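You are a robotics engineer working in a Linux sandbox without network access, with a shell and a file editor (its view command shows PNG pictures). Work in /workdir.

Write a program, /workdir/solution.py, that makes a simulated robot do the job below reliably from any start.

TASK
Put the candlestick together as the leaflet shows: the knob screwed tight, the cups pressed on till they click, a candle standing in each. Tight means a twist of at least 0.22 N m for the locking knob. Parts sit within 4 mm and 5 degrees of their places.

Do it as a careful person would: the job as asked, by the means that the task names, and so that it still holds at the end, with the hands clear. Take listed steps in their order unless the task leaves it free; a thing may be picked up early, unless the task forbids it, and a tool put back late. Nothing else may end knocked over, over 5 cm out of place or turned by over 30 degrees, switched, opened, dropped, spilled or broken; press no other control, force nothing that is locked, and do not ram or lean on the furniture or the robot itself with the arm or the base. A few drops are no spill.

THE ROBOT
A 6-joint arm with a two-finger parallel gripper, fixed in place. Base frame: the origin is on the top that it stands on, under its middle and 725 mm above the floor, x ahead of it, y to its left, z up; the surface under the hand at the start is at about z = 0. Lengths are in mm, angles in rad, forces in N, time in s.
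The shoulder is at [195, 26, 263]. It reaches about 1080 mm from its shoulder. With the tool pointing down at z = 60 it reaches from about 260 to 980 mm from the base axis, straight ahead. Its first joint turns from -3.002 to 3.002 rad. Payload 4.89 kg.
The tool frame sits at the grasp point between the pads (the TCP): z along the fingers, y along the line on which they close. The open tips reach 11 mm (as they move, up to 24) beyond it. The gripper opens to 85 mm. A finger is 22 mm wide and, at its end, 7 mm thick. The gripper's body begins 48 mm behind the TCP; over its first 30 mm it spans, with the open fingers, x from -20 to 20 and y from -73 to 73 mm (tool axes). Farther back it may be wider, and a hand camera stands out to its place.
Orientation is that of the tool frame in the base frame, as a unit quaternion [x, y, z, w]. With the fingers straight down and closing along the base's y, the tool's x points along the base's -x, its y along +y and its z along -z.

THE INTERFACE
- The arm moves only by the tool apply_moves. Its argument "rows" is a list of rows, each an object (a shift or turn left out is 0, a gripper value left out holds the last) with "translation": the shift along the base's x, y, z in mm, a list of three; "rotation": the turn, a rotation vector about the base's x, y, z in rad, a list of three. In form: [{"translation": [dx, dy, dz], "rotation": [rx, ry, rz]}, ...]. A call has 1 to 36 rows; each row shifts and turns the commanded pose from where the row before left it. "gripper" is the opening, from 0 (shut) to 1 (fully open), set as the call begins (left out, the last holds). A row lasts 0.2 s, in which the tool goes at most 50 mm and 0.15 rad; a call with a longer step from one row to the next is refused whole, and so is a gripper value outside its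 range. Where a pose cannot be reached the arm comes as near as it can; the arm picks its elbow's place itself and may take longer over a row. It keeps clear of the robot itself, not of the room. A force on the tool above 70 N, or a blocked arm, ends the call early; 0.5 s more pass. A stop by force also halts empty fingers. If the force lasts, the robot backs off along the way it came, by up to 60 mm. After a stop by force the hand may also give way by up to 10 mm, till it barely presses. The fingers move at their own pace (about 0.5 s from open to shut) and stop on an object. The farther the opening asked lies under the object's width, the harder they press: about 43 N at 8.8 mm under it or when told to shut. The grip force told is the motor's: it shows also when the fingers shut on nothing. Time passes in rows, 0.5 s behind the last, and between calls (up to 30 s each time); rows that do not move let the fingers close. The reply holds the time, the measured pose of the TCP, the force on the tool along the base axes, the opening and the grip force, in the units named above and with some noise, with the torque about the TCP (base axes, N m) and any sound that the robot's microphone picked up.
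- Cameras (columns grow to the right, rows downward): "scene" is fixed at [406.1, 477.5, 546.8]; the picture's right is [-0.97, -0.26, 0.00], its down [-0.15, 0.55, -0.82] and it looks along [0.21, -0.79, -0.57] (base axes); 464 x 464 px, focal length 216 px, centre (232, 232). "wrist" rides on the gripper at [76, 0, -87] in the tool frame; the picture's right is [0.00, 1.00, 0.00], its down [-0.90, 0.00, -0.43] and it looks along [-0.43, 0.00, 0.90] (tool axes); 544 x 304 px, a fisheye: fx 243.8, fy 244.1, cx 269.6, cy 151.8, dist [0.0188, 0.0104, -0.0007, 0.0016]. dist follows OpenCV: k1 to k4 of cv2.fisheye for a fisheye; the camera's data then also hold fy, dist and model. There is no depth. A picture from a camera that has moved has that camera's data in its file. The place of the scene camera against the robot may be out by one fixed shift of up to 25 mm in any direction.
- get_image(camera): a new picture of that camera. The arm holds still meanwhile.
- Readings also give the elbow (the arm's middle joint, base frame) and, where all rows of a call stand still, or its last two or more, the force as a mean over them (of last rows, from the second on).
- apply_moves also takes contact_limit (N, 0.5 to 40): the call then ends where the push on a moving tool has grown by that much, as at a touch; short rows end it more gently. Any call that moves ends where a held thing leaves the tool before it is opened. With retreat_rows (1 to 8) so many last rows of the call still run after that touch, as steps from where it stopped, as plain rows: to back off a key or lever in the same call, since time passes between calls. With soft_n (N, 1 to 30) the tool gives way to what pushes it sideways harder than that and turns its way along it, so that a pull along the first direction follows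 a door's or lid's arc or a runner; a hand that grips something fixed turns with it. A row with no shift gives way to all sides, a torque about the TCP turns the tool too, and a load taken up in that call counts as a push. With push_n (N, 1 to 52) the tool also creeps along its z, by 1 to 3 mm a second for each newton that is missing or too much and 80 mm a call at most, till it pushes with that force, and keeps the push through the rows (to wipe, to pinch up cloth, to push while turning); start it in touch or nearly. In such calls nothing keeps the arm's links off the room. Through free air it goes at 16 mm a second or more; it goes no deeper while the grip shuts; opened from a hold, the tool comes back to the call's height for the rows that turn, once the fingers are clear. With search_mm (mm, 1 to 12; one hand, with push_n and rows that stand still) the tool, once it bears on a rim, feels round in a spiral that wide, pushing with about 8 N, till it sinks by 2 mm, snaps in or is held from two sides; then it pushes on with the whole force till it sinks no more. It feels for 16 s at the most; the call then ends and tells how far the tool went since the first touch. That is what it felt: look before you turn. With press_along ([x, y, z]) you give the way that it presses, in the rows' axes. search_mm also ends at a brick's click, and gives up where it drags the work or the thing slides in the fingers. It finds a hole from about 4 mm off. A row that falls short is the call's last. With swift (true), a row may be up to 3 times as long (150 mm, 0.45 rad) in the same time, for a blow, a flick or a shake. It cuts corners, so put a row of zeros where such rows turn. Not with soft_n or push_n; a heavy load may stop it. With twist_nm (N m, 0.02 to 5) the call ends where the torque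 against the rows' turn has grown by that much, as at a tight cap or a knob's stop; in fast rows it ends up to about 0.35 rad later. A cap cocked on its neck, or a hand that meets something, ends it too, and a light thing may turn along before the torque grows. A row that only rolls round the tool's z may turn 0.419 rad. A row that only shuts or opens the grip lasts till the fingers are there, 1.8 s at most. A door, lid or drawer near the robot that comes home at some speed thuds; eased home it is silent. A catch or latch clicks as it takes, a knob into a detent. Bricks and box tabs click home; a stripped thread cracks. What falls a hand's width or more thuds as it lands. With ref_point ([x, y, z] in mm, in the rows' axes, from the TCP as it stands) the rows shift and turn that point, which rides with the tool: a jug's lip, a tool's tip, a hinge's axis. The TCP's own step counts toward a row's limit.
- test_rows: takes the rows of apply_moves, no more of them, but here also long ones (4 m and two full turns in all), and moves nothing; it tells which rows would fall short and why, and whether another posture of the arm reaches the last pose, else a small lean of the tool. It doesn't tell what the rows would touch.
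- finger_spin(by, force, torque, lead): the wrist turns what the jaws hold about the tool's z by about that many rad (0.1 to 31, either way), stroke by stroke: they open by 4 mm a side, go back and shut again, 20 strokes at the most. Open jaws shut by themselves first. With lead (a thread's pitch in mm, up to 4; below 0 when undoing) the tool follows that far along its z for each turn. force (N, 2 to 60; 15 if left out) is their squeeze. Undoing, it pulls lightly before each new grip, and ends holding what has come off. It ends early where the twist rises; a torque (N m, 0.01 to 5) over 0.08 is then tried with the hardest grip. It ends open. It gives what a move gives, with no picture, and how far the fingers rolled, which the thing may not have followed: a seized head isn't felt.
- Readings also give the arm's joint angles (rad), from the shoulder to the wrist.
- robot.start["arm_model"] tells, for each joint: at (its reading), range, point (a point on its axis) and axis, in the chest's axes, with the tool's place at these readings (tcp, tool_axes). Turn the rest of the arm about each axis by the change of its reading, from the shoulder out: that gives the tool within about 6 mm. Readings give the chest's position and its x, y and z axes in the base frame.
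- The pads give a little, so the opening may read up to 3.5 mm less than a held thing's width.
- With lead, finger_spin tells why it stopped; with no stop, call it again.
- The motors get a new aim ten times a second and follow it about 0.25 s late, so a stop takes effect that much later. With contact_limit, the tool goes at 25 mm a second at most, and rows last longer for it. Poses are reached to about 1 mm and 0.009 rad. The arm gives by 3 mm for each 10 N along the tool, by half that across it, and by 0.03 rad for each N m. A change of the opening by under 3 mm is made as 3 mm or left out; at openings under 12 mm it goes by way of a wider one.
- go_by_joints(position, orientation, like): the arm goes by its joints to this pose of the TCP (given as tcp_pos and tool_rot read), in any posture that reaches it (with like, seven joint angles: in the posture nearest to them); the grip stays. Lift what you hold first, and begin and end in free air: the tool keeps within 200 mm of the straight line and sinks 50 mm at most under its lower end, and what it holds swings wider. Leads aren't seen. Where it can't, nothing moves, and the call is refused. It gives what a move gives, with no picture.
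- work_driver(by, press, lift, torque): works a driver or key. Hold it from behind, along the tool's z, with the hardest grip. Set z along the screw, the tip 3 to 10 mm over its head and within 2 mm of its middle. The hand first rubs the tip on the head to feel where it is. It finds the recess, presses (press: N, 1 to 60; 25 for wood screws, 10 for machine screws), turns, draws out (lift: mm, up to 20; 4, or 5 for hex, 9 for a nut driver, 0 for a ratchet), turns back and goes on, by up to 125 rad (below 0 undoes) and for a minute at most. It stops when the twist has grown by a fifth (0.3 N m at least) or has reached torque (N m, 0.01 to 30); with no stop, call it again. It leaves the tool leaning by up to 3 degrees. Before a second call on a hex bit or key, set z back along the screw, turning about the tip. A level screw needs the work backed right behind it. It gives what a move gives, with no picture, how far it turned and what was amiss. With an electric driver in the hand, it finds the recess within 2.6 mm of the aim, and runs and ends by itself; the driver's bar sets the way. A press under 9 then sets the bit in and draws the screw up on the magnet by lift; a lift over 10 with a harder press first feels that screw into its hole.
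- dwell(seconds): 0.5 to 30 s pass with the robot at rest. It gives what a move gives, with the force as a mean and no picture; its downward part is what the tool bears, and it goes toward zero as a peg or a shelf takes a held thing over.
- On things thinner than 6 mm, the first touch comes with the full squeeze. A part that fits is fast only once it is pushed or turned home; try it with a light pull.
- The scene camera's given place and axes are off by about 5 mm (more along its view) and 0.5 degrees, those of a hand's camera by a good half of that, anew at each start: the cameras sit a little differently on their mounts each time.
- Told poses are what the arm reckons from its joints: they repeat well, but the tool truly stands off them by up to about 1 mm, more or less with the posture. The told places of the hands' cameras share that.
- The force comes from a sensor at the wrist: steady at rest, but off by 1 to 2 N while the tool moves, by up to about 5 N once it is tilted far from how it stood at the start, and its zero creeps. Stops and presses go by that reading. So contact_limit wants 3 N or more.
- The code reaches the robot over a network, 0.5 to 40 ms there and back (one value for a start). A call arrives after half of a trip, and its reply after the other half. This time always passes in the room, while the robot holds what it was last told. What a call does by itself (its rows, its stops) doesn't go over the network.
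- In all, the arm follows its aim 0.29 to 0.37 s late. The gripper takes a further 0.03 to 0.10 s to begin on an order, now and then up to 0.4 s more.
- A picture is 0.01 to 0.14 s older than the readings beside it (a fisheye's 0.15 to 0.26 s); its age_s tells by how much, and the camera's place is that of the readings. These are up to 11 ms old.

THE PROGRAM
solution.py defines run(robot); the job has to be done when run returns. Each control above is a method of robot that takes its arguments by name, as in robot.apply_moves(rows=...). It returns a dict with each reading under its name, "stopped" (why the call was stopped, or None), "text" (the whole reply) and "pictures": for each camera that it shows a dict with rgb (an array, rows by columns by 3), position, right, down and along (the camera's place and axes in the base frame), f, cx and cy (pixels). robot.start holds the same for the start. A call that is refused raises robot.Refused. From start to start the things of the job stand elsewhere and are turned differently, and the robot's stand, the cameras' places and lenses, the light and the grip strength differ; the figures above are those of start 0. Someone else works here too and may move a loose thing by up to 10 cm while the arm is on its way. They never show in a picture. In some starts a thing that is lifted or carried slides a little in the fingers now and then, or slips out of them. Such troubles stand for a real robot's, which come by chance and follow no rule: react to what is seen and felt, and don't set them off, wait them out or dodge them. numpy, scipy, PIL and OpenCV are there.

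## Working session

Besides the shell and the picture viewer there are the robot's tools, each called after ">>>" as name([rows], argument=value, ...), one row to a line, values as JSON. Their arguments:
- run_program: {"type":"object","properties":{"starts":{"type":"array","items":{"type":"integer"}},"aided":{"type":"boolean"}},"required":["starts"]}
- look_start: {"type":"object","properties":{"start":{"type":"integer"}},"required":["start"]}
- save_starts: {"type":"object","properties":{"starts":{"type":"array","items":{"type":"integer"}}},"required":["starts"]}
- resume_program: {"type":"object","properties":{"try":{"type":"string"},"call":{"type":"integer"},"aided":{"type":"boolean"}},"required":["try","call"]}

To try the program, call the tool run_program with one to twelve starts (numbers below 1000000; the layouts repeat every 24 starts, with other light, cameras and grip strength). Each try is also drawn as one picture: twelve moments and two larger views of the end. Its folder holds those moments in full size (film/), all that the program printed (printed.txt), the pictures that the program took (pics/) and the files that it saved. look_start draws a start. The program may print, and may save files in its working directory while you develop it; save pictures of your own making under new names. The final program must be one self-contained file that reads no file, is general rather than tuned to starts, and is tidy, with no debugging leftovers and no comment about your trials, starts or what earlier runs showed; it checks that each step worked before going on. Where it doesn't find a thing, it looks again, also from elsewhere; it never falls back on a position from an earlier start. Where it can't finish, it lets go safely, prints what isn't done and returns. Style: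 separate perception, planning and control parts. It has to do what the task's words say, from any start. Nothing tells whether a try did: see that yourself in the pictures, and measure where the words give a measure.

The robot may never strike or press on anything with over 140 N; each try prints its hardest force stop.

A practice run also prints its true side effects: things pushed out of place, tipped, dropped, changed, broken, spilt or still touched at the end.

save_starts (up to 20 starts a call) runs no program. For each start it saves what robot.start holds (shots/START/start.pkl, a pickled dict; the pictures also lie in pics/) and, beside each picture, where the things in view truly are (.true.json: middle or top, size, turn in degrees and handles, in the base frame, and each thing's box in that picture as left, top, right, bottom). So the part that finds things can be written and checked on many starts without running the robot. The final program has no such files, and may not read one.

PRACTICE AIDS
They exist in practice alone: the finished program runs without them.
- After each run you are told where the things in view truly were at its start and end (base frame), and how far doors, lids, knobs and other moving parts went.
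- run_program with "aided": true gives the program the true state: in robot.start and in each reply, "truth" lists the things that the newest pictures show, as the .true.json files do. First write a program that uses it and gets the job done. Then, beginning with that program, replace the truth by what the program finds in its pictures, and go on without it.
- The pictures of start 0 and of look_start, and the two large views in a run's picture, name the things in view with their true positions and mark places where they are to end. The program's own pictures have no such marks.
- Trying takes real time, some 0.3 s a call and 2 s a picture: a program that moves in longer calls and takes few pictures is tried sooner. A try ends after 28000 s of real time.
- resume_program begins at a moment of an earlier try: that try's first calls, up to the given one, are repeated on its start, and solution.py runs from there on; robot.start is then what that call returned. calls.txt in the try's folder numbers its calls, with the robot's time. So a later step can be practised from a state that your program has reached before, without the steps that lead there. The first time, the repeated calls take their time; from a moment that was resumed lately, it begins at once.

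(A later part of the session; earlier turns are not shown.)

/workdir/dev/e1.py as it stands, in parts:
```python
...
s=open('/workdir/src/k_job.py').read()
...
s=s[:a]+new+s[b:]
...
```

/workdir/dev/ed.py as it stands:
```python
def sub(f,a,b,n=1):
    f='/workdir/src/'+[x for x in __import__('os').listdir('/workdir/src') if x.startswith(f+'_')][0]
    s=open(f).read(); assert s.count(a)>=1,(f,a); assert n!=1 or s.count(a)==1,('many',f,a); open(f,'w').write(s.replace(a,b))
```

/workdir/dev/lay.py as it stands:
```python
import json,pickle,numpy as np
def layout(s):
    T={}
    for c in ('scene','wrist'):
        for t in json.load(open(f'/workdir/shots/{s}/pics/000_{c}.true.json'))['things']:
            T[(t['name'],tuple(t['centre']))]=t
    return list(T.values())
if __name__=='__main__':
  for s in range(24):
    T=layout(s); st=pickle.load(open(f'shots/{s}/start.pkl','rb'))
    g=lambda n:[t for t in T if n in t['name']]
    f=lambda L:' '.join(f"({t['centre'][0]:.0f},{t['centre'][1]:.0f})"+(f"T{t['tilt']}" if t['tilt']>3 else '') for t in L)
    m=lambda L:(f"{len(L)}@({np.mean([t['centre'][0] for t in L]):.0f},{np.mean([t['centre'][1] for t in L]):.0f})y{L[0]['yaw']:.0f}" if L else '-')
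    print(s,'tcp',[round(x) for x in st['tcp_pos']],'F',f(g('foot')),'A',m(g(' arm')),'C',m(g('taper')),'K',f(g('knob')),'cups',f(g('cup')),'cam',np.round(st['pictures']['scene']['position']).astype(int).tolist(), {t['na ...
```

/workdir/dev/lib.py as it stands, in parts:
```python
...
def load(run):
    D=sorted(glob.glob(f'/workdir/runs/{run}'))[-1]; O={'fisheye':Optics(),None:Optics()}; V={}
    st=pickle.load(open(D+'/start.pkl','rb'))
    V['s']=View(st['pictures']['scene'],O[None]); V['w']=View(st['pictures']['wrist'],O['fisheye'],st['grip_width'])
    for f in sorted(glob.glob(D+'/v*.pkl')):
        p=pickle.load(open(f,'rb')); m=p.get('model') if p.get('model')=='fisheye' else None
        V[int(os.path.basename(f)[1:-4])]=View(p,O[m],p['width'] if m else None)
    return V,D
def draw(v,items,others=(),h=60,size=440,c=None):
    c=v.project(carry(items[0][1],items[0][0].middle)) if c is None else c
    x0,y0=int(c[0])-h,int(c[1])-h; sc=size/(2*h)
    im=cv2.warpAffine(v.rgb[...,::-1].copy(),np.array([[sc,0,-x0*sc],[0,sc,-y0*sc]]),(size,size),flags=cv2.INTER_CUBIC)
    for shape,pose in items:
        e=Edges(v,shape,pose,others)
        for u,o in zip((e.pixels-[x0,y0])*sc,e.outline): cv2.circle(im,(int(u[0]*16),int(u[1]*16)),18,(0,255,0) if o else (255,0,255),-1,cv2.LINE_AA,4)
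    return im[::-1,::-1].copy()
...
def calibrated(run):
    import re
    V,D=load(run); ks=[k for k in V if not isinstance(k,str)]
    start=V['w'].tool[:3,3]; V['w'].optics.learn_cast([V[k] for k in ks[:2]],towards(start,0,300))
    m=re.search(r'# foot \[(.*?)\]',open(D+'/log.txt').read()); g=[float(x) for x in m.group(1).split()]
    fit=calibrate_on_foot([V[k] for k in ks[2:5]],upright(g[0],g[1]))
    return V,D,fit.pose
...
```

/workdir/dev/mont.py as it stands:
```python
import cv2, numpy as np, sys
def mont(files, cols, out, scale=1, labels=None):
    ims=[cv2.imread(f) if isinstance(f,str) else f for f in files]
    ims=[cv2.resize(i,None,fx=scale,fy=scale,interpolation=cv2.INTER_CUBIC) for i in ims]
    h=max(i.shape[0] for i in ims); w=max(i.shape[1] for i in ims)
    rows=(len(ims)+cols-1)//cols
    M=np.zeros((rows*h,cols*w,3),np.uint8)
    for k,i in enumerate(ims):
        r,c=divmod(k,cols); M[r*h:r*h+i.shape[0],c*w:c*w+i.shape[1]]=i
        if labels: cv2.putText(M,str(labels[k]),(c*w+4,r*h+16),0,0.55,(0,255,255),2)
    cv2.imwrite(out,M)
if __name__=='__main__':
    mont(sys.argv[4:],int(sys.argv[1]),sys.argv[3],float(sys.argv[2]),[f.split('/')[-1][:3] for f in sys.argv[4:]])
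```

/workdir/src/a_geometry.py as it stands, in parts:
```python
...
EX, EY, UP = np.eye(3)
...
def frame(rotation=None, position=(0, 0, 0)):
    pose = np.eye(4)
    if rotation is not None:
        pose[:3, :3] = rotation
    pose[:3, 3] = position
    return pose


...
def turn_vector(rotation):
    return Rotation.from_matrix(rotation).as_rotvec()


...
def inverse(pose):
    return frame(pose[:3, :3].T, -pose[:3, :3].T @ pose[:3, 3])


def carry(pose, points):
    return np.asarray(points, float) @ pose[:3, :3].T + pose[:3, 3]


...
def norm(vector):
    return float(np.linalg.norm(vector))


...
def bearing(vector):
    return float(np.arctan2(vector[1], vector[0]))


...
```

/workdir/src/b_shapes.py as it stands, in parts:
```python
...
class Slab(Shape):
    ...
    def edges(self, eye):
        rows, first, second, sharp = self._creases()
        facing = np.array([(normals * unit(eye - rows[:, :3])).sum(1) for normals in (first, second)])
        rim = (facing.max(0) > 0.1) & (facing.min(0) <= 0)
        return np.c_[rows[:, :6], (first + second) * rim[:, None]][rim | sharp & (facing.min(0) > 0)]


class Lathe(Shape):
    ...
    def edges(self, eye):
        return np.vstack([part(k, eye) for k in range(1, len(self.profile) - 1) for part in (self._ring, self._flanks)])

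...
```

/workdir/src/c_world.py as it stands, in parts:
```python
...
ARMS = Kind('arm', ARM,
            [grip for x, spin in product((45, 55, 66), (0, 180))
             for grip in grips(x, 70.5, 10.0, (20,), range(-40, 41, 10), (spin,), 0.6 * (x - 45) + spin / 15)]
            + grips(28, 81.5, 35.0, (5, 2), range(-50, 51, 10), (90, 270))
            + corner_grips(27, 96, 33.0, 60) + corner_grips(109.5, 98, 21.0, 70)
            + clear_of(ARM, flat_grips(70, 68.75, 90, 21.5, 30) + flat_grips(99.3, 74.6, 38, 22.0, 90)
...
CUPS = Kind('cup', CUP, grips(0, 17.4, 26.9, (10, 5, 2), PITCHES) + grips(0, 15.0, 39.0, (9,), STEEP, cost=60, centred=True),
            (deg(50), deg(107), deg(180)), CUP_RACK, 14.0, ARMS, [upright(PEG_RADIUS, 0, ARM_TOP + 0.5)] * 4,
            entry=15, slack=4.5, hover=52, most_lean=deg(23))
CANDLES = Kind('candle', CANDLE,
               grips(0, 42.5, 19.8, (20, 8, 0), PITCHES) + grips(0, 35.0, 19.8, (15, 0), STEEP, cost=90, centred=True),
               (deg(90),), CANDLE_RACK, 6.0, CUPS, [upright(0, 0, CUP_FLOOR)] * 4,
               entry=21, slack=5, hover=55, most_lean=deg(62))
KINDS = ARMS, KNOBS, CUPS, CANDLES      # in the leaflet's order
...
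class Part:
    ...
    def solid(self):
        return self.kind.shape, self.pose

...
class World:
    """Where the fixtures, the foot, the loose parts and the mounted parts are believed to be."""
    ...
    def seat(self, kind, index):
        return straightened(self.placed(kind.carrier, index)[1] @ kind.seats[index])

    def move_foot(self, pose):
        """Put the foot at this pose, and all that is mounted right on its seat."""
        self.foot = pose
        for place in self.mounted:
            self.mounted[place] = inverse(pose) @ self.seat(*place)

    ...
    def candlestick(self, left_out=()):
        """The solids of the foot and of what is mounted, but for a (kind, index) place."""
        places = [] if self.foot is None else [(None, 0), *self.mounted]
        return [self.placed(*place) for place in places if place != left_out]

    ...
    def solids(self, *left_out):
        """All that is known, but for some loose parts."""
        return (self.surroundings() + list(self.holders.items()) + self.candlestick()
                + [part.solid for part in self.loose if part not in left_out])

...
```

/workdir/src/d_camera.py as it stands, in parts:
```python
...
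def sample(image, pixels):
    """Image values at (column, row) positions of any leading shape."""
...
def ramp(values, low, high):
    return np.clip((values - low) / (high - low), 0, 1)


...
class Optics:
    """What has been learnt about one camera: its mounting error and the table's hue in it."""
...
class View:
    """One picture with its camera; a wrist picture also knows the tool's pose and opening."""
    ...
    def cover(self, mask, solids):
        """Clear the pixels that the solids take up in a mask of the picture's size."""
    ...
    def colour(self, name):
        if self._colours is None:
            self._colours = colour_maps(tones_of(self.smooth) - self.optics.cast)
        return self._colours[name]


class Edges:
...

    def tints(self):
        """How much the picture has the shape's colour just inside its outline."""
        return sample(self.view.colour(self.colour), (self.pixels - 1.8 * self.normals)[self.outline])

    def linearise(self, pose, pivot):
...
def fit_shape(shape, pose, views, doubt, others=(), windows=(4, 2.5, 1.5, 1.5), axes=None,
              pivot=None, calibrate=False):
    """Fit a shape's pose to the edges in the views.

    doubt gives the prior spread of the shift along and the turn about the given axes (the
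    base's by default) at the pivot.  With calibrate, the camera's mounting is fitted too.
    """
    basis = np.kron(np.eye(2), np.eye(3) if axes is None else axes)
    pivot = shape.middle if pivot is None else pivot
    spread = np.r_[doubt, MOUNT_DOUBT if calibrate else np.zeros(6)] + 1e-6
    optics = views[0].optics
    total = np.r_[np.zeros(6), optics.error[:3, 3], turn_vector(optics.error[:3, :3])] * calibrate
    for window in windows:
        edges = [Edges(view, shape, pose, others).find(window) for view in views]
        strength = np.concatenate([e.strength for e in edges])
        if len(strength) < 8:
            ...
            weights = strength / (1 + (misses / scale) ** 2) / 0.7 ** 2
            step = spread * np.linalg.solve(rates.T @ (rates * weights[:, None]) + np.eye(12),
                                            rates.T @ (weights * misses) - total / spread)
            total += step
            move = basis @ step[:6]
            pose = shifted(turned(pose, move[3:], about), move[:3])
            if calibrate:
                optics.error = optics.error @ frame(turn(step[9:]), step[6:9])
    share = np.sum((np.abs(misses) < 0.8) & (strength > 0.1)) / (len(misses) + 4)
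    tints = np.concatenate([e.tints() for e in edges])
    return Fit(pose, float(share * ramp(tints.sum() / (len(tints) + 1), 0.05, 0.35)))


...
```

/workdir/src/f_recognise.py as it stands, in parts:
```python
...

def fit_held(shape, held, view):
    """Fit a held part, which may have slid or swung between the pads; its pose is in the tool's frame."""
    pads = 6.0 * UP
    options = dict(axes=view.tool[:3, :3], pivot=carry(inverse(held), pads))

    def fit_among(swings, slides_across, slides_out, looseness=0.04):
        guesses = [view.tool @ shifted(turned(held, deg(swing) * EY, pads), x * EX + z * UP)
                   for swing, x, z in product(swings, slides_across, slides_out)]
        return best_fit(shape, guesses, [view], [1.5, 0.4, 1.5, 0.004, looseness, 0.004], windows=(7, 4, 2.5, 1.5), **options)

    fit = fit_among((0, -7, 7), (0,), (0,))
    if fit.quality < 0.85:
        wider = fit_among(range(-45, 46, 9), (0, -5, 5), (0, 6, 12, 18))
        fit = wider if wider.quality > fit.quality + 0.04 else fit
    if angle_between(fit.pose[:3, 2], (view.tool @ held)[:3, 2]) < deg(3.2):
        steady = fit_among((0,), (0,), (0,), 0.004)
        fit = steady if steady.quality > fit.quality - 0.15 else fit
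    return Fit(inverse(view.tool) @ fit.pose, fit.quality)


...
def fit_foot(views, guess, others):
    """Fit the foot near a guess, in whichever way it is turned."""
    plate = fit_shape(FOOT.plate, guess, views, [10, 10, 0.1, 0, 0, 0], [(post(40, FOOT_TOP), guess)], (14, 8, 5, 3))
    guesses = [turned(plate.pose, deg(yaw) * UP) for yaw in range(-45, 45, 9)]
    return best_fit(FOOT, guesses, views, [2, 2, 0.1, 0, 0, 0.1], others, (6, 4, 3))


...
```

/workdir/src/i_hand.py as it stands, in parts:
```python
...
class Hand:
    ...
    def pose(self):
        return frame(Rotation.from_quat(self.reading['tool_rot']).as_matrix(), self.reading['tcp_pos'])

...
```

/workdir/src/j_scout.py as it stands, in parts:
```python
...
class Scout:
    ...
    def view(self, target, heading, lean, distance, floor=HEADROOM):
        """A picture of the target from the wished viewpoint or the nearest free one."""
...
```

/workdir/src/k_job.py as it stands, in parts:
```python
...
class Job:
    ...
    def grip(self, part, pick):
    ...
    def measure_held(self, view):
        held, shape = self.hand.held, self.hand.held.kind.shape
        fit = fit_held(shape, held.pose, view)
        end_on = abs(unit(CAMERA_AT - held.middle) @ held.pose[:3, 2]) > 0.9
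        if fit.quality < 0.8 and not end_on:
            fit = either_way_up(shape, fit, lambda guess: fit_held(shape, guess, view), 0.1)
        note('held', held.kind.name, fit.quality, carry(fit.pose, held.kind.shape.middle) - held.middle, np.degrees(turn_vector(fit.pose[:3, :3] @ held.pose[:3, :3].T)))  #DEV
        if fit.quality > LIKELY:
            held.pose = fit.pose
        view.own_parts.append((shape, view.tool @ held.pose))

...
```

View /workdir/view/a.png

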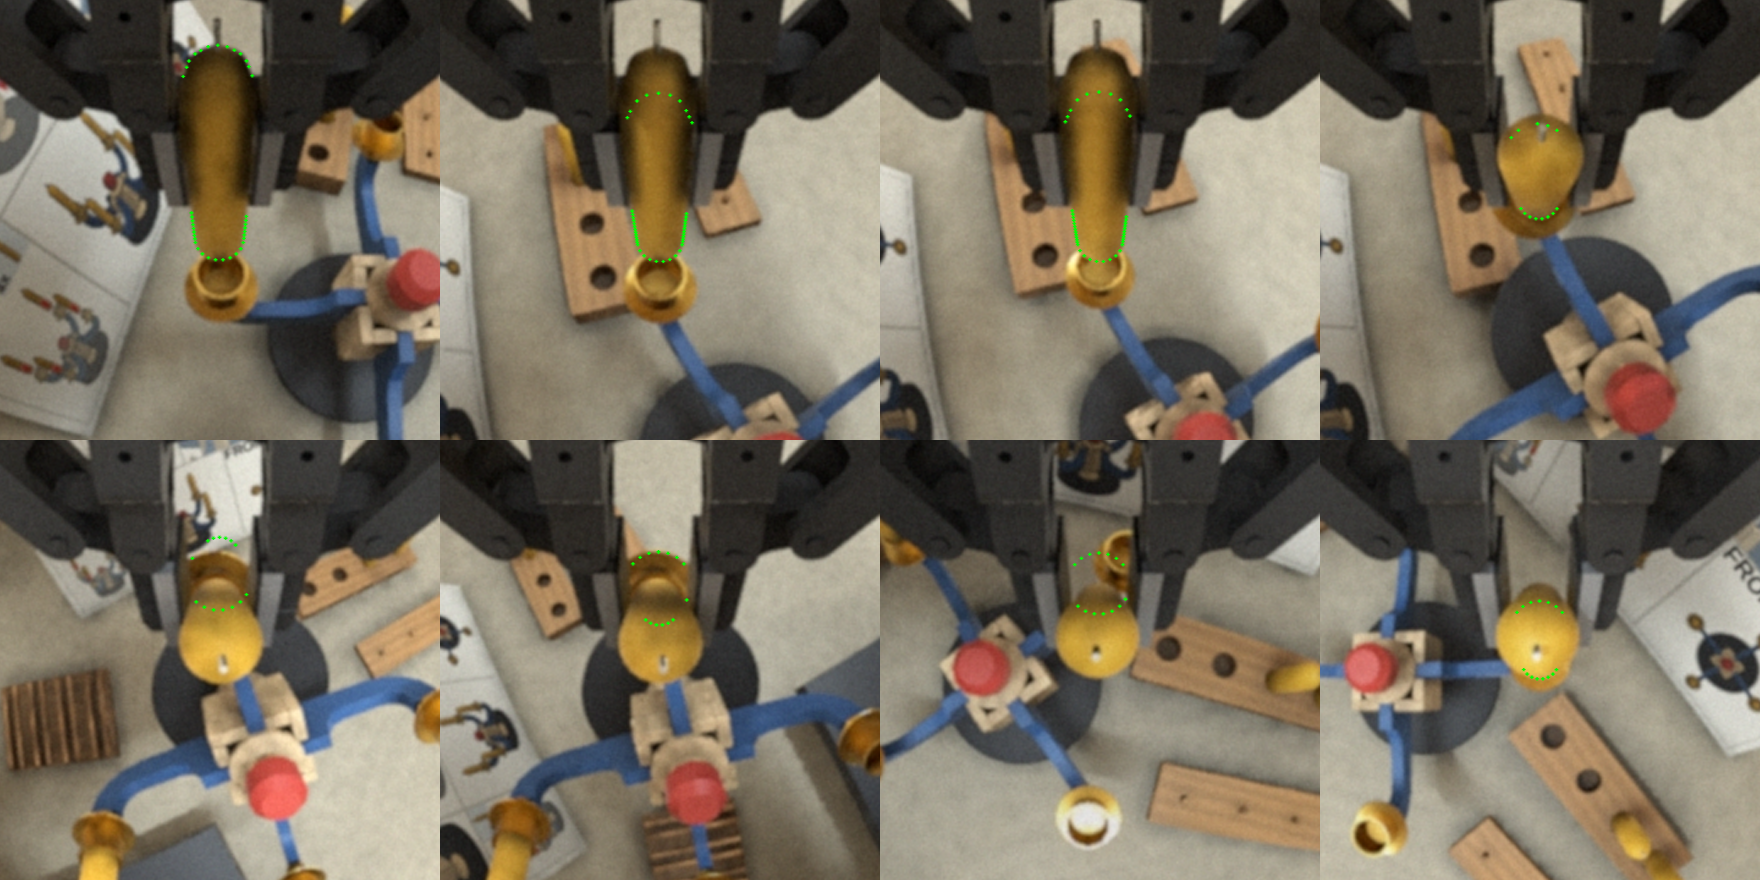

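```bash
cd /workdir/dev; cat > heldset.py <<'E'
from lib import *
import re
KD={k.name:k for k in KINDS}
def cases(run):
    V,D,foot=calibrated(run); L=open(D+'/log.txt').read().split('\n'); out=[]; last=None; grip=None; moved=False
    for l in L:
        m=re.match(r'\[(\d+)\] picture',l)
        if m: last=int(m.group(1))
        m=re.match(r'   # foot \[.*?\] (\S+) \[(.*?)\]',l)
        if m and float(m.group(1))>0.55: foot[:2,3]=[float(x) for x in m.group(2).split()][:2]
        m=re.match(r'   # pick (\w+) \((.*?)\)',l)
        if m:
            kind=KD[m.group(1)]; fam=m.group(2); grip=None
            for g in kind.grips:
                if '('+' '.join(f'{v:.2f}' if isinstance(v,float) else str(v) for v in g.family)+')'=='('+fam+')': grip=g; break
        if l.startswith('   # held') and grip is not None:
            v=V[last]; v._colours=None
            out.append(dict(run=run,k=last,kind=kind.name,held=inverse(grip.pose),view=v,foot=foot.copy(),note=l[10:],fam=fam)); grip=None
    return out
if __name__=='__main__':
    from multiprocessing import Pool
    runs=[os.path.basename(d) for p in ('026','028','029','030','031','032','036') for d in sorted(glob.glob(f'/workdir/runs/{p}_*'))]
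    def job(r):
        try:
            C=cases(r)
            for c in C:
                v=c.pop('view'); c['err']=v.optics.error; c['cast']=v.optics.cast
            return C
        except Exception as e: print(r,e); return []
    with Pool(os.cpu_count()) as p: R=sum(p.map(job,runs),[])
    pickle.dump(R,open('/tmp/held.pkl','wb')); print(len(R))
E
nproc; OMP_NUM_THREADS=1 python3 heldset.py
```

```text
2
787
```

```bash
cd /workdir/dev; cat > e5.py <<'E'
from ed import sub
sub('d','''    def tints(self):
        """How much the picture has the shape's colour just inside its outline."""
        return sample(self.view.colour(self.colour), (self.pixels - 1.8 * self.normals)[self.outline])
''','''    def beside(self, image, pixels):
        """The image's values so many pixels outside the shape's outline."""
        return sample(image, (self.pixels + pixels * self.normals)[self.outline])
''')
sub('d','''              pivot=None, calibrate=False):''','''              pivot=None, calibrate=False, stray=None):''')
sub('d','''    base's by default) at the pivot.  With calibrate, the camera's mounting is fitted too.
''','''    base's by default) at the pivot.  With calibrate, the camera's mounting is fitted too.
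    stray, for a single view, is a mask of pixels that the outline should not leave out.
''')
sub('d','''    share = np.sum((np.abs(misses) < 0.8) & (strength > 0.1)) / (len(misses) + 4)
    tints = np.concatenate([e.tints() for e in edges])
''','''    left_out = 0.0 if stray is None else edges[0].beside(stray, 4).sum()
    share = max(np.sum((np.abs(misses) < 0.8) & (strength > 0.1)) - left_out, 0) / (len(misses) + 4)
    tints = np.concatenate([e.beside(e.view.colour(shape.colour), -1.8) for e in edges])
''')
sub('f','''def fit_held(shape, held, view):
    """Fit a held part, which may have slid or swung between the pads; its pose is in the tool's frame."""
    pads = 6.0 * UP
    options = dict(axes=view.tool[:3, :3], pivot=carry(inverse(held), pads))
''','''def fit_held(shape, held, view, others):
    """Fit a held part, which may have slid or swung between the pads; its pose is in the tool's frame."""
    pads, stray = 6.0 * UP, ramp(view.colour(shape.colour), 0.3, 0.7)
    view.cover(stray, [solid for solid in others if solid[0].colour == shape.colour])
    options = dict(axes=view.tool[:3, :3], pivot=carry(inverse(held), pads), stray=stray)
''')
sub('k','''        held, shape = self.hand.held, self.hand.held.kind.shape
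        fit = fit_held(shape, held.pose, view)
''','''        held, shape, others = self.hand.held, self.hand.held.kind.shape, self.world.solids()
        fit = fit_held(shape, held.pose, view, others)
''')
sub('k','fit_held(shape, guess, view), 0.1)','fit_held(shape, guess, view, others), 0.1)')
E
python3 e5.py; cat > t43.py <<'E'
from lib import *
import re
KD={k.name:k for k in KINDS}
def view_of(c):
    p=pickle.load(open(f"/workdir/runs/{c['run']}/v{c['k']:03d}.pkl",'rb')); o=Optics(); o.error=c['err']; o.cast=c['cast']
    return View(p,o,p['width'])
def others_of(c):
    w=World(); w.foot=c['foot']; kind=KD[c['kind']]
    for k in KINDS:
        if k is kind and k is not ARMS and k is not CUPS: break
        for i in range(len(k.seats)):
            w.mounted[k,i]=inverse(w.foot)@w.seat(k,i)
        if k is kind: break
    S=w.candlestick()
    if kind in (ARMS,CUPS):   # the seat below is empty
        v=view_of(c); m=carry(v.tool@c['held'],kind.shape.middle)
        S=[s for s in S if not (s[0] is kind.shape and norm((carry(s[1],s[0].middle)-m)[:2])<30)]
    return S
def job(c):
    v=view_of(c); sh=KD[c['kind']].shape
    f=fit_held(sh,c['held'],v,others_of(c))
    return dict(c,pose=f.pose,q=f.quality)
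if __name__=='__main__':
    from multiprocessing import Pool
    R=pickle.load(open('/tmp/held.pkl','rb'))
    with Pool(2) as p: O=p.map(job,R,8)
    pickle.dump(O,open('/tmp/held_new.pkl','wb'))
E
cat > t44.py <<'E'
from t43 import *
O=pickle.load(open('/tmp/held_new.pkl','rb'))
for kn,k in KD.items():
    S=[c for c in O if c['kind']==kn]; old=np.array([float(c['note'].split()[1]) for c in S]); new=np.array([c['q'] for c in S])
    print(kn,len(S),'old',np.percentile(old,[0,5,50]).round(2),'new',np.percentile(new,[0,5,50]).round(2))
for i,c in enumerate(O):
    sh=KD[c['kind']].shape
    a=re.findall(r'\[(.*?)\]',c['note']); om,orot=(np.array(list(map(float,x.split()))) for x in a)
    nm=carry(c['pose'],sh.middle)-carry(c['held'],sh.middle); nr=np.degrees(turn_vector(c['pose'][:3,:3]@c['held'][:3,:3].T))
    if norm(om-nm)>2.5 or norm(orot-nr)>2.5: print(i,c['run'],c['k'],c['fam'],'|',c['note'],'| new %.2f'%c['q'],nm.round(1),nr.round(1))
E
time OMP_NUM_THREADS=1 python3 t43.py; python3 t44.py
```

```text
Still running in the background as job /tmp/bash_jobs.1000/6c9c9998e6cb (pid 5168).
```

```bash
cat /tmp/bash_jobs.1000/6c9c9998e6cb/stdout /tmp/bash_jobs.1000/6c9c9998e6cb/stderr | cut -c1-220; cd /workdir/dev; cat > t45.py <<'E'
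from lib import *
V,D,foot=calibrated('036_start340')
print(np.degrees(bearing(foot[:3,0])))
w=World(); w.foot=foot
for k in KINDS:
    for i in range(len(k.seats) if k is not CANDLES else 1): w.mounted[k,i]=inverse(w.foot)@w.seat(k,i)
ims=[]
for ks in ((323,326,329),(384,387,390),(433,436,439)):
    views=[V[k] for k in ks]; guess=frame(w.foot[:3,:3],(290,-343,0))
    for v in views: v._colours=None
    f=fit_foot(views,guess,[(kind.shape,guess@pose) for (kind,_),pose in w.mounted.items()])
    print(f.quality,f.pose[:3,3],np.degrees(bearing(f.pose[:3,0]))); w.move_foot(f.pose)
    ims.append(np.hstack([draw(v,w.candlestick()[:6],h=90) for v in views]))
cv2.imwrite('/workdir/view/a.png',np.vstack(ims))
E
python3 t45.py
```

```text
arm 280 old [0.16 0.66 0.88] new [0.07 0.51 0.78]
knob 68 old [0.42 0.61 0.77] new [0.29 0.46 0.76]
cup 244 old [0.51 0.62 0.78] new [0.17 0.39 0.6 ]
candle 195 old [0.5  0.73 0.87] new [0.3  0.63 0.86]
37 026_start223 201 0 20 0 None 19.80 | candle 0.84 [-3.3 -0.0 3.8] [0.0 3.4 -0.0] | new 0.80 [-0.4 -0.1 -0. ] [-0.1  0.  -0. ]
47 026_start228 161 0 10 -30 None 26.90 | cup 0.61 [0.2 0.0 0.5] [0.0 0.1 0.0] | new 0.45 [-4.5  0.2  7.3] [ 0.  -4.8  0. ]
103 026_start238 142 0 10 0 None 26.90 | cup 0.78 [0.9 -0.0 -1.3] [-0.0 -0.1 -0.0] | new 0.77 [-1.5 -0.1  0. ] [ 0.  -2.3 -0. ]
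113 028_start240 71 55 20 -10 0 10.00 | arm 0.88 [-0.4 0.1 -0.2] [-0.0 0.2 -0.1] | new 0.81 [-3.3 -0.1 -5.9] [ -0.  -14.2   0. ]
139 028_start241 330 0 8 -20 None 19.80 | candle 0.77 [-0.0 -0.2 -0.1] [0.2 0.0 0.1] | new 0.69 [ 1.6  0.6 -0.5] [-0.2  3.6 -0.1]
200 028_start250 76 55 20 10 0 10.00 | arm 0.67 [10.0 0.6 24.6] [0.0 45.8 0.1] | new 0.53 [-0.6  0.5  0.2] [0.3 6.4 0.1]
207 028_start250 260 0 10 50 None 26.90 | cup 0.73 [-0.6 0.0 1.7] [0.0 3.1 -0.0] | new 0.38 [ 0.6  0.  -1.7] [ 0.   0.1 -0. ]
245 029_start277 34 55 20 -10 0 10.00 | arm 0.86 [0.4 -0.2 0.1] [-0.0 -0.0 0.1] | new 0.78 [-1.2 -0.3 -9.2] [  0.  -17.7  -0.1]
261 029_start281 253 27 -50 90 | arm 0.37 [-4.4 -0.2 10.0] [-0.1 5.4 0.1] | new 0.27 [ 0.4 -0.3 -0.5] [-0.   0.1  0.2]
290 029_start283 77 109.50 -55 90 | arm 0.16 [2.9 1.6 -1.5] [-0.0 8.9 0.0] | new 0.23 [-23.4  -1.   10.2] [  0.1 -50.7   0.5]
323 029_start287 77 55 20 -20 0 10.00 | arm 0.86 [-0.2 -0.2 -0.3] [-0.0 -0.1 0.0] | new 0.81 [-0.6 -0.2 -3.5] [-0.  -4.9 -0. ]
338 030_start272 396 0 5 50 None 26.90 | cup 0.75 [0.1 -0.1 -1.2] [0.0 -4.7 -0.0] | new 0.56 [-1.2 -0.2  1.4] [ 0.1  0.  -0.1]
340 030_start272 426 0 10 -20 None 26.90 | cup 0.73 [2.2 0.1 -3.5] [0.0 -3.8 0.0] | new 0.48 [ 1.2  0.2 -0.4] [0.  2.1 0. ]
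412 030_start300 231 0 10 -30 None 26.90 | cup 0.64 [0.4 -0.0 0.5] [-0.0 0.0 -0.0] | new 0.39 [-1.4 -0.2  3.7] [ 0.  -1.6  0. ]
415 030_start300 319 0 10 -30 None 26.90 | cup 0.76 [-7.1 -0.1 13.1] [-0.0 6.1 -0.0] | new 0.57 [ 0.9  0.  -0.5] [ 0.  -1.9 -0. ]
432 031_start287 197 0 11 80 None 32.30 | knob 0.43 [-2.2 -0.1 4.9] [0.0 9.2 -0.0] | new 0.33 [1.2 0.1 1. ] [-0.1 -0.4  0.3]
443 031_start303 160 27 50 90 | arm 0.62 [1.1 0.4 0.2] [-0.4 0.1 0.5] | new 0.68 [1.  0.2 1.3] [-0.5  3.8  0.5]
476 031_start308 99 109.50 -55 90 | arm 0.18 [1.5 1.8 -1.4] [-0.1 8.4 0.2] | new 0.13 [-5.7  1.4  0.4] [ -0.1 -10.2   0.1]
489 031_start308 841 0 5 50 None 26.90 | cup 0.70 [0.9 0.0 -1.2] [0.0 -2.3 0.0] | new 0.64 [0.6 0.  1.3] [-0.   2.3 -0. ]
496 031_start308 1033 0 20 0 None 19.80 | candle 0.80 [3.8 -0.1 1.0] [-0.1 -5.6 0.0] | new 0.71 [ 0.8 -0.1 -1.3] [-0.1  0.1  0. ]
498 031_start311 152 70 90 -1 -1 0 3.40 | arm 0.75 [-1.9 -0.0 0.8] [0.0 -0.1 -0.0] | new 0.70 [3.  2.6 1.8] [-0.2  0.1 -0.1]
499 031_start311 174 70 90 1 -1 0 3.40 | arm 0.75 [-0.4 -0.2 0.5] [0.0 -0.1 0.1] | new 0.72 [3.9 2.4 1. ] [-0.1 -0.   0.2]
500 031_start311 196 70 90 -1 -1 0 3.40 | arm 0.75 [-1.3 -0.1 0.7] [-0.1 0.1 0.3] | new 0.70 [2.5 2.5 0.7] [-0.3  0.2  0.1]
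501 031_start311 218 70 90 1 -1 0 3.40 | arm 0.82 [-0.0 -0.2 0.0] [0.1 0.1 -0.0] | new 0.71 [4.5 2.3 0.4] [-0.1  0.   0.2]
502 031_start311 240 70 90 -1 -1 0 3.40 | arm 0.78 [-1.3 -0.0 0.4] [-0.0 -0.1 -0.0] | new 0.71 [3.1 2.6 0.7] [-0.2  0.1 -0.2]
503 031_start311 262 70 90 1 -1 0 3.40 | arm 0.73 [-0.4 -0.1 0.7] [0.0 -0.0 0.0] | new 0.72 [3.9 2.4 0.9] [-0.1 -0.3  0.1]
504 031_start311 284 70 90 -1 -1 0 3.40 | arm 0.77 [-1.3 -0.0 0.8] [-0.1 0.0 0.2] | new 0.67 [2.6 2.6 0.9] [-0.3  0.2  0. ]
505 031_start311 306 70 90 1 -1 0 3.40 | arm 0.81 [-0.2 -0.2 -0.0] [0.1 0.0 0.1] | new 0.79 [4.5 2.4 0.7] [-0.1  0.   0.1]
506 031_start311 328 70 90 -1 -1 0 3.40 | arm 0.78 [-1.8 -0.2 0.5] [-0.0 -0.0 0.1] | new 0.73 [2.3 2.6 1.1] [-0.2  0.  -0.1]
507 031_start311 350 70 90 1 -1 0 3.40 | arm 0.80 [0.3 -0.3 -0.1] [0.0 -0.0 0.1] | new 0.74 [4.5 2.3 0.9] [-0.1  0.   0.2]
508 031_start311 372 70 90 -1 -1 0 3.40 | arm 0.75 [-1.5 0.0 1.1] [-0.1 0.1 -0.0] | new 0.70 [1.7 2.7 1.4] [-0.2  0.2 -0.1]
509 031_start311 394 70 90 1 -1 0 3.40 | arm 0.78 [-0.6 -0.1 0.4] [0.0 -0.1 0.2] | new 0.72 [4.  2.5 1. ] [-0.1 -0.3  0.3]
510 031_start311 416 70 90 -1 -1 0 3.40 | arm 0.74 [-1.3 -0.1 0.7] [-0.0 -0.0 0.2] | new 0.69 [2.8 2.6 1.2] [-0.2  0.1  0. ]
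511 031_start311 438 70 90 1 -1 0 3.40 | arm 0.79 [0.7 -0.1 0.3] [-0.0 0.3 0.4] | new 0.80 [5.5 2.7 0.9] [-0.2  0.5  0.3]
512 031_start311 460 70 90 -1 -1 0 3.40 | arm 0.73 [-1.4 0.0 1.0] [0.0 -0.1 -0.2] | new 0.64 [2.8 2.6 1.9] [-0.2  0.1 -0.2]
513 031_start311 482 70 90 1 -1 0 3.40 | arm 0.73 [0.8 -0.2 -0.1] [0.0 0.0 0.1] | new 0.70 [4.9 2.4 0.3] [-0.1 -0.1  0.2]
514 031_start311 504 70 90 -1 -1 0 3.40 | arm 0.73 [-1.4 -0.2 0.2] [0.0 -0.1 0.2] | new 0.62 [3.2 2.4 0.7] [-0.2  0.   0.1]
515 031_start311 526 70 90 1 -1 0 3.40 | arm 0.68 [-0.2 0.0 0.3] [-0.0 -0.0 0.1] | new 0.69 [4.3 2.6 0.6] [-0.2 -0.3  0.2]
516 031_start311 548 70 90 -1 -1 0 3.40 | arm 0.78 [-1.6 -0.1 0.6] [0.0 -0.1 0.1] | new 0.70 [2.9 2.6 0.6] [-0.2 -0.   0. ]
517 031_start311 610 45 20 0 0 10.00 | arm 0.84 [-1.2 0.1 -0.4] [0.0 0.0 -0.2] | new 0.80 [2.8 2.6 0.8] [-0.1  0.1 -0.2]
518 031_start311 624 45 20 0 0 10.00 | arm 0.81 [-0.7 0.0 0.3] [-0.1 0.1 -0.2] | new 0.82 [3.9 2.6 1.7] [-0.1  1.1 -0.1]
519 031_start311 638 45 20 0 0 10.00 | arm 0.86 [-0.9 0.1 -0.2] [-0.0 0.1 -0.2] | new 0.78 [3.8 2.6 0.9] [-0.1  0.1 -0.2]
520 031_start311 692 27 -60 90 | arm 0.78 [-3.0 0.1 1.0] [0.4 0.0 -1.2] | new 0.53 [0.2 0.4 5.2] [ 0.5 -0.2 -0.9]
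521 031_start311 706 45 20 0 0 10.00 | arm 0.85 [0.5 0.1 -1.1] [0.0 -0.2 -0.2] | new 0.77 [ 4.3  2.6 -0.1] [-0.  -0.1 -0.2]
522 031_start311 720 0 11 0 None 32.30 | knob 0.77 [0.1 0.0 -1.0] [0.1 0.1 0.0] | new 0.74 [ 4.6  2.6 -0.1] [-0.   0.2  0. ]
523 031_start311 771 0 10 0 None 26.90 | cup 0.75 [-0.1 -0.1 -0.2] [-0.0 -0.2 0.0] | new 0.64 [4.  2.5 0.5] [-0.1 -1.  -0. ]
524 031_start311 787 0 10 0 None 26.90 | cup 0.77 [0.2 0.0 -0.3] [0.0 -0.1 0.0] | new 0.72 [4.4 2.6 0.1] [-0.  -0.7 -0. ]
525 031_start311 801 0 10 0 None 26.90 | cup 0.72 [0.0 0.0 -0.2] [0.0 -0.2 0.0] | new 0.66 [4.1 2.5 0.4] [ 0.  -1.3  0. ]
526 031_start311 828 0 10 20 None 26.90 | cup 0.66 [-2.0 0.1 0.5] [-0.0 -0.1 0.0] | new 0.40 [0.8 2.3 3.1] [-0.1 -0.1 -0. ]
527 031_start311 910 0 20 0 None 19.80 | candle 0.85 [-0.3 0.0 -0.2] [0.0 0.1 -0.0] | new 0.70 [0.7 2.4 4.7] [-0.4  2.9  0. ]
528 031_start311 924 0 20 0 None 19.80 | candle 0.79 [0.3 -0.0 -0.3] [-0.2 0.1 0.0] | new 0.54 [1.  2.4 2.8] [-0.3 -0.   0. ]
529 031_start311 938 0 20 0 None 19.80 | candle 0.87 [0.4 -0.0 -0.2] [-0.1 0.1 -0.0] | new 0.72 [2.8 2.5 2.5] [-0.3  1.6  0. ]
530 031_start311 969 0 20 0 None 19.80 | candle 0.89 [0.3 -0.0 -0.6] [-0.1 0.1 -0.0] | new 0.86 [3.8 2.6 1.8] [-0.3  1.3  0. ]
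537 031_start314 262 45 20 0 0 10.00 | arm 0.65 [-10.9 0.2 -3.9] [0.1 -8.0 -0.2] | new 0.59 [-3.1  0.2  4.3] [ 0.1 12.5  0.2]
550 031_start319 240 109.50 -65 270 | arm 0.23 [-1.2 -1.0 3.3] [-0.1 -0.0 0.1] | new 0.17 [-4.4 -1.2 -0.7] [ 0.1 -9.8 -0.3]
566 031_start319 704 0 20 0 None 19.80 | candle 0.85 [-3.2 0.1 3.8] [0.1 3.3 -0.0] | new 0.77 [ 0.7 -0.  -0.2] [-0.1  0.1 -0. ]
585 032_start336 62 55 20 -10 0 10.00 | arm 0.79 [-0.4 -0.0 -2.0] [0.0 0.3 -0.0] | new 0.76 [-3.3  0.  -6.9] [  0.  -13.7  -0.1]
597 032_start337 49 45 20 0 0 10.00 | arm 0.95 [-0.6 0.2 -0.7] [-0.1 -0.0 -0.2] | new 0.50 [-0.2  2.1  2.5] [0.  3.7 0.4]
598 032_start337 63 45 20 0 0 10.00 | arm 0.94 [-0.3 0.2 -0.2] [-0.0 0.3 -0.3] | new 0.53 [4.6 2.7 2.1] [ 0.2 23.1  0.3]
599 032_start337 77 45 20 0 0 10.00 | arm 0.88 [0.2 0.2 -0.7] [0.0 0.2 -0.1] | new 0.46 [0.4 2.  2.3] [0.  3.9 0.6]
600 032_start337 91 45 20 0 0 10.00 | arm 0.91 [-0.5 0.1 -0.8] [-0.1 0.1 -0.2] | new 0.46 [-1.   1.9  2.7] [0.  4.2 0.6]
601 032_start337 105 0 11 20 None 32.30 | knob 0.79 [-0.5 0.2 -0.4] [-0.0 0.0 0.0] | new 0.48 [ 2.8  2.8 -7.2] [-0.2 10.   0.1]
602 032_start337 118 0 11 0 None 32.30 | knob 0.77 [0.4 0.1 -0.5] [-0.2 0.0 0.0] | new 0.29 [3.4 1.3 1.5] [ -0.1 -10.3  -0. ]
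603 032_start337 169 0 10 0 None 26.90 | cup 0.83 [0.0 -0.1 -0.4] [-0.0 -0.2 0.0] | new 0.26 [-10.2   1.2  -0. ] [ -0.  -15.5  -0. ]
604 032_start337 222 0 5 -80 None 26.90 | cup 0.74 [-1.1 0.1 1.3] [-0.0 -0.0 0.0] | new 0.29 [-2.4  1.4  3.9] [-0.1 11.7  0.1]
605 032_start337 244 0 10 -20 None 26.90 | cup 0.82 [0.0 0.2 -1.7] [-0.0 0.2 -0.0] | new 0.35 [-0.4  1.5 -1.1] [-0.   7.5  0. ]
606 032_start337 261 0 10 0 None 26.90 | cup 0.82 [-0.4 0.1 -0.4] [0.0 -0.1 0.0] | new 0.17 [-0.3  1.7 -0.5] [-0.   7.7  0. ]
607 032_start337 277 0 10 -30 None 26.90 | cup 0.74 [0.4 0.1 0.2] [0.0 -0.0 0.0] | new 0.34 [-4.1 -0.   1.6] [  0.  -45.8   0. ]
608 032_start337 290 0 10 0 None 26.90 | cup 0.78 [-0.1 -0.0 -0.5] [-0.1 -0.1 -0.0] | new 0.23 [-8.7  1.2 -0.4] [ -0.  -12.4  -0. ]
609 032_start337 304 0 20 0 None 19.80 | candle 0.80 [0.3 0.1 -0.3] [0.0 0.1 0.0] | new 0.41 [-0.3  2.2  1.3] [-0.2  0.1  0. ]
610 032_start337 318 0 20 0 None 19.80 | candle 0.90 [0.3 0.0 -0.5] [0.2 -0.0 0.0] | new 0.48 [-4.8  1.6  1.2] [-0.1  3.7  0. ]
611 032_start337 332 0 20 0 None 19.80 | candle 0.90 [0.3 0.1 -0.6] [-0.2 0.1 0.0] | new 0.35 [-0.2  2.2  1.9] [-0.4  0.  -0. ]
612 032_start337 346 0 20 -20 None 19.80 | candle 0.74 [1.0 0.1 -0.4] [0.1 0.1 0.0] | new 0.43 [-5.6  1.2  0.7] [-0.2  4.5 -0. ]
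629 032_start346 297 0 20 0 None 19.80 | candle 0.81 [0.1 0.0 -0.5] [0.2 0.1 0.0] | new 0.88 [-3.1 -0.3  3.7] [ 0.1  3.3 -0. ]
630 032_start346 311 0 20 -30 None 19.80 | candle 0.69 [6.8 0.7 2.2] [78.0 -152.4 40.8] | new 0.56 [ 0.5 -0.   0.1] [0. 0. 0.]
684 036_start340 285 0 20 0 None 19.80 | candle 0.85 [-0.3 -0.0 12.3] [0.0 -6.0 0.0] | new 0.86 [-3.9  0.1  4.7] [ 0.   3.2 -0. ]
685 036_start340 369 0 0 -60 None 19.80 | candle 0.89 [0.0 0.0 -1.0] [0.0 0.2 0.1] | new 0.30 [ 4.9  0.1 -2. ] [-0.1  3.6 -0.2]
709 036_start363 156 0 10 0 None 26.90 | cup 0.86 [-1.9 0.0 0.6] [0.0 -2.3 -0.0] | new 0.59 [ 0.3 -0.  -1.1] [ 0.1 -0.  -0. ]
716 036_start363 287 0 20 0 None 19.80 | candle 0.78 [1.2 0.0 1.0] [0.1 4.0 0.0] | new 0.81 [ 1.  -0.1 -0.2] [0.3 0.  0. ]

real	13m29.265s
user	26m20.626s
sys	0m2.208s
15.273363239525237
0.7457983193277311 [ 292.64 -342.26   -0.15] 51.177199851304835
0.4392523364485981 [ 292.72 -342.76   -0.05] 15.103165417463632
0.7323340471092077 [ 292.58 -342.38   -0.14] 51.04035667688033
```

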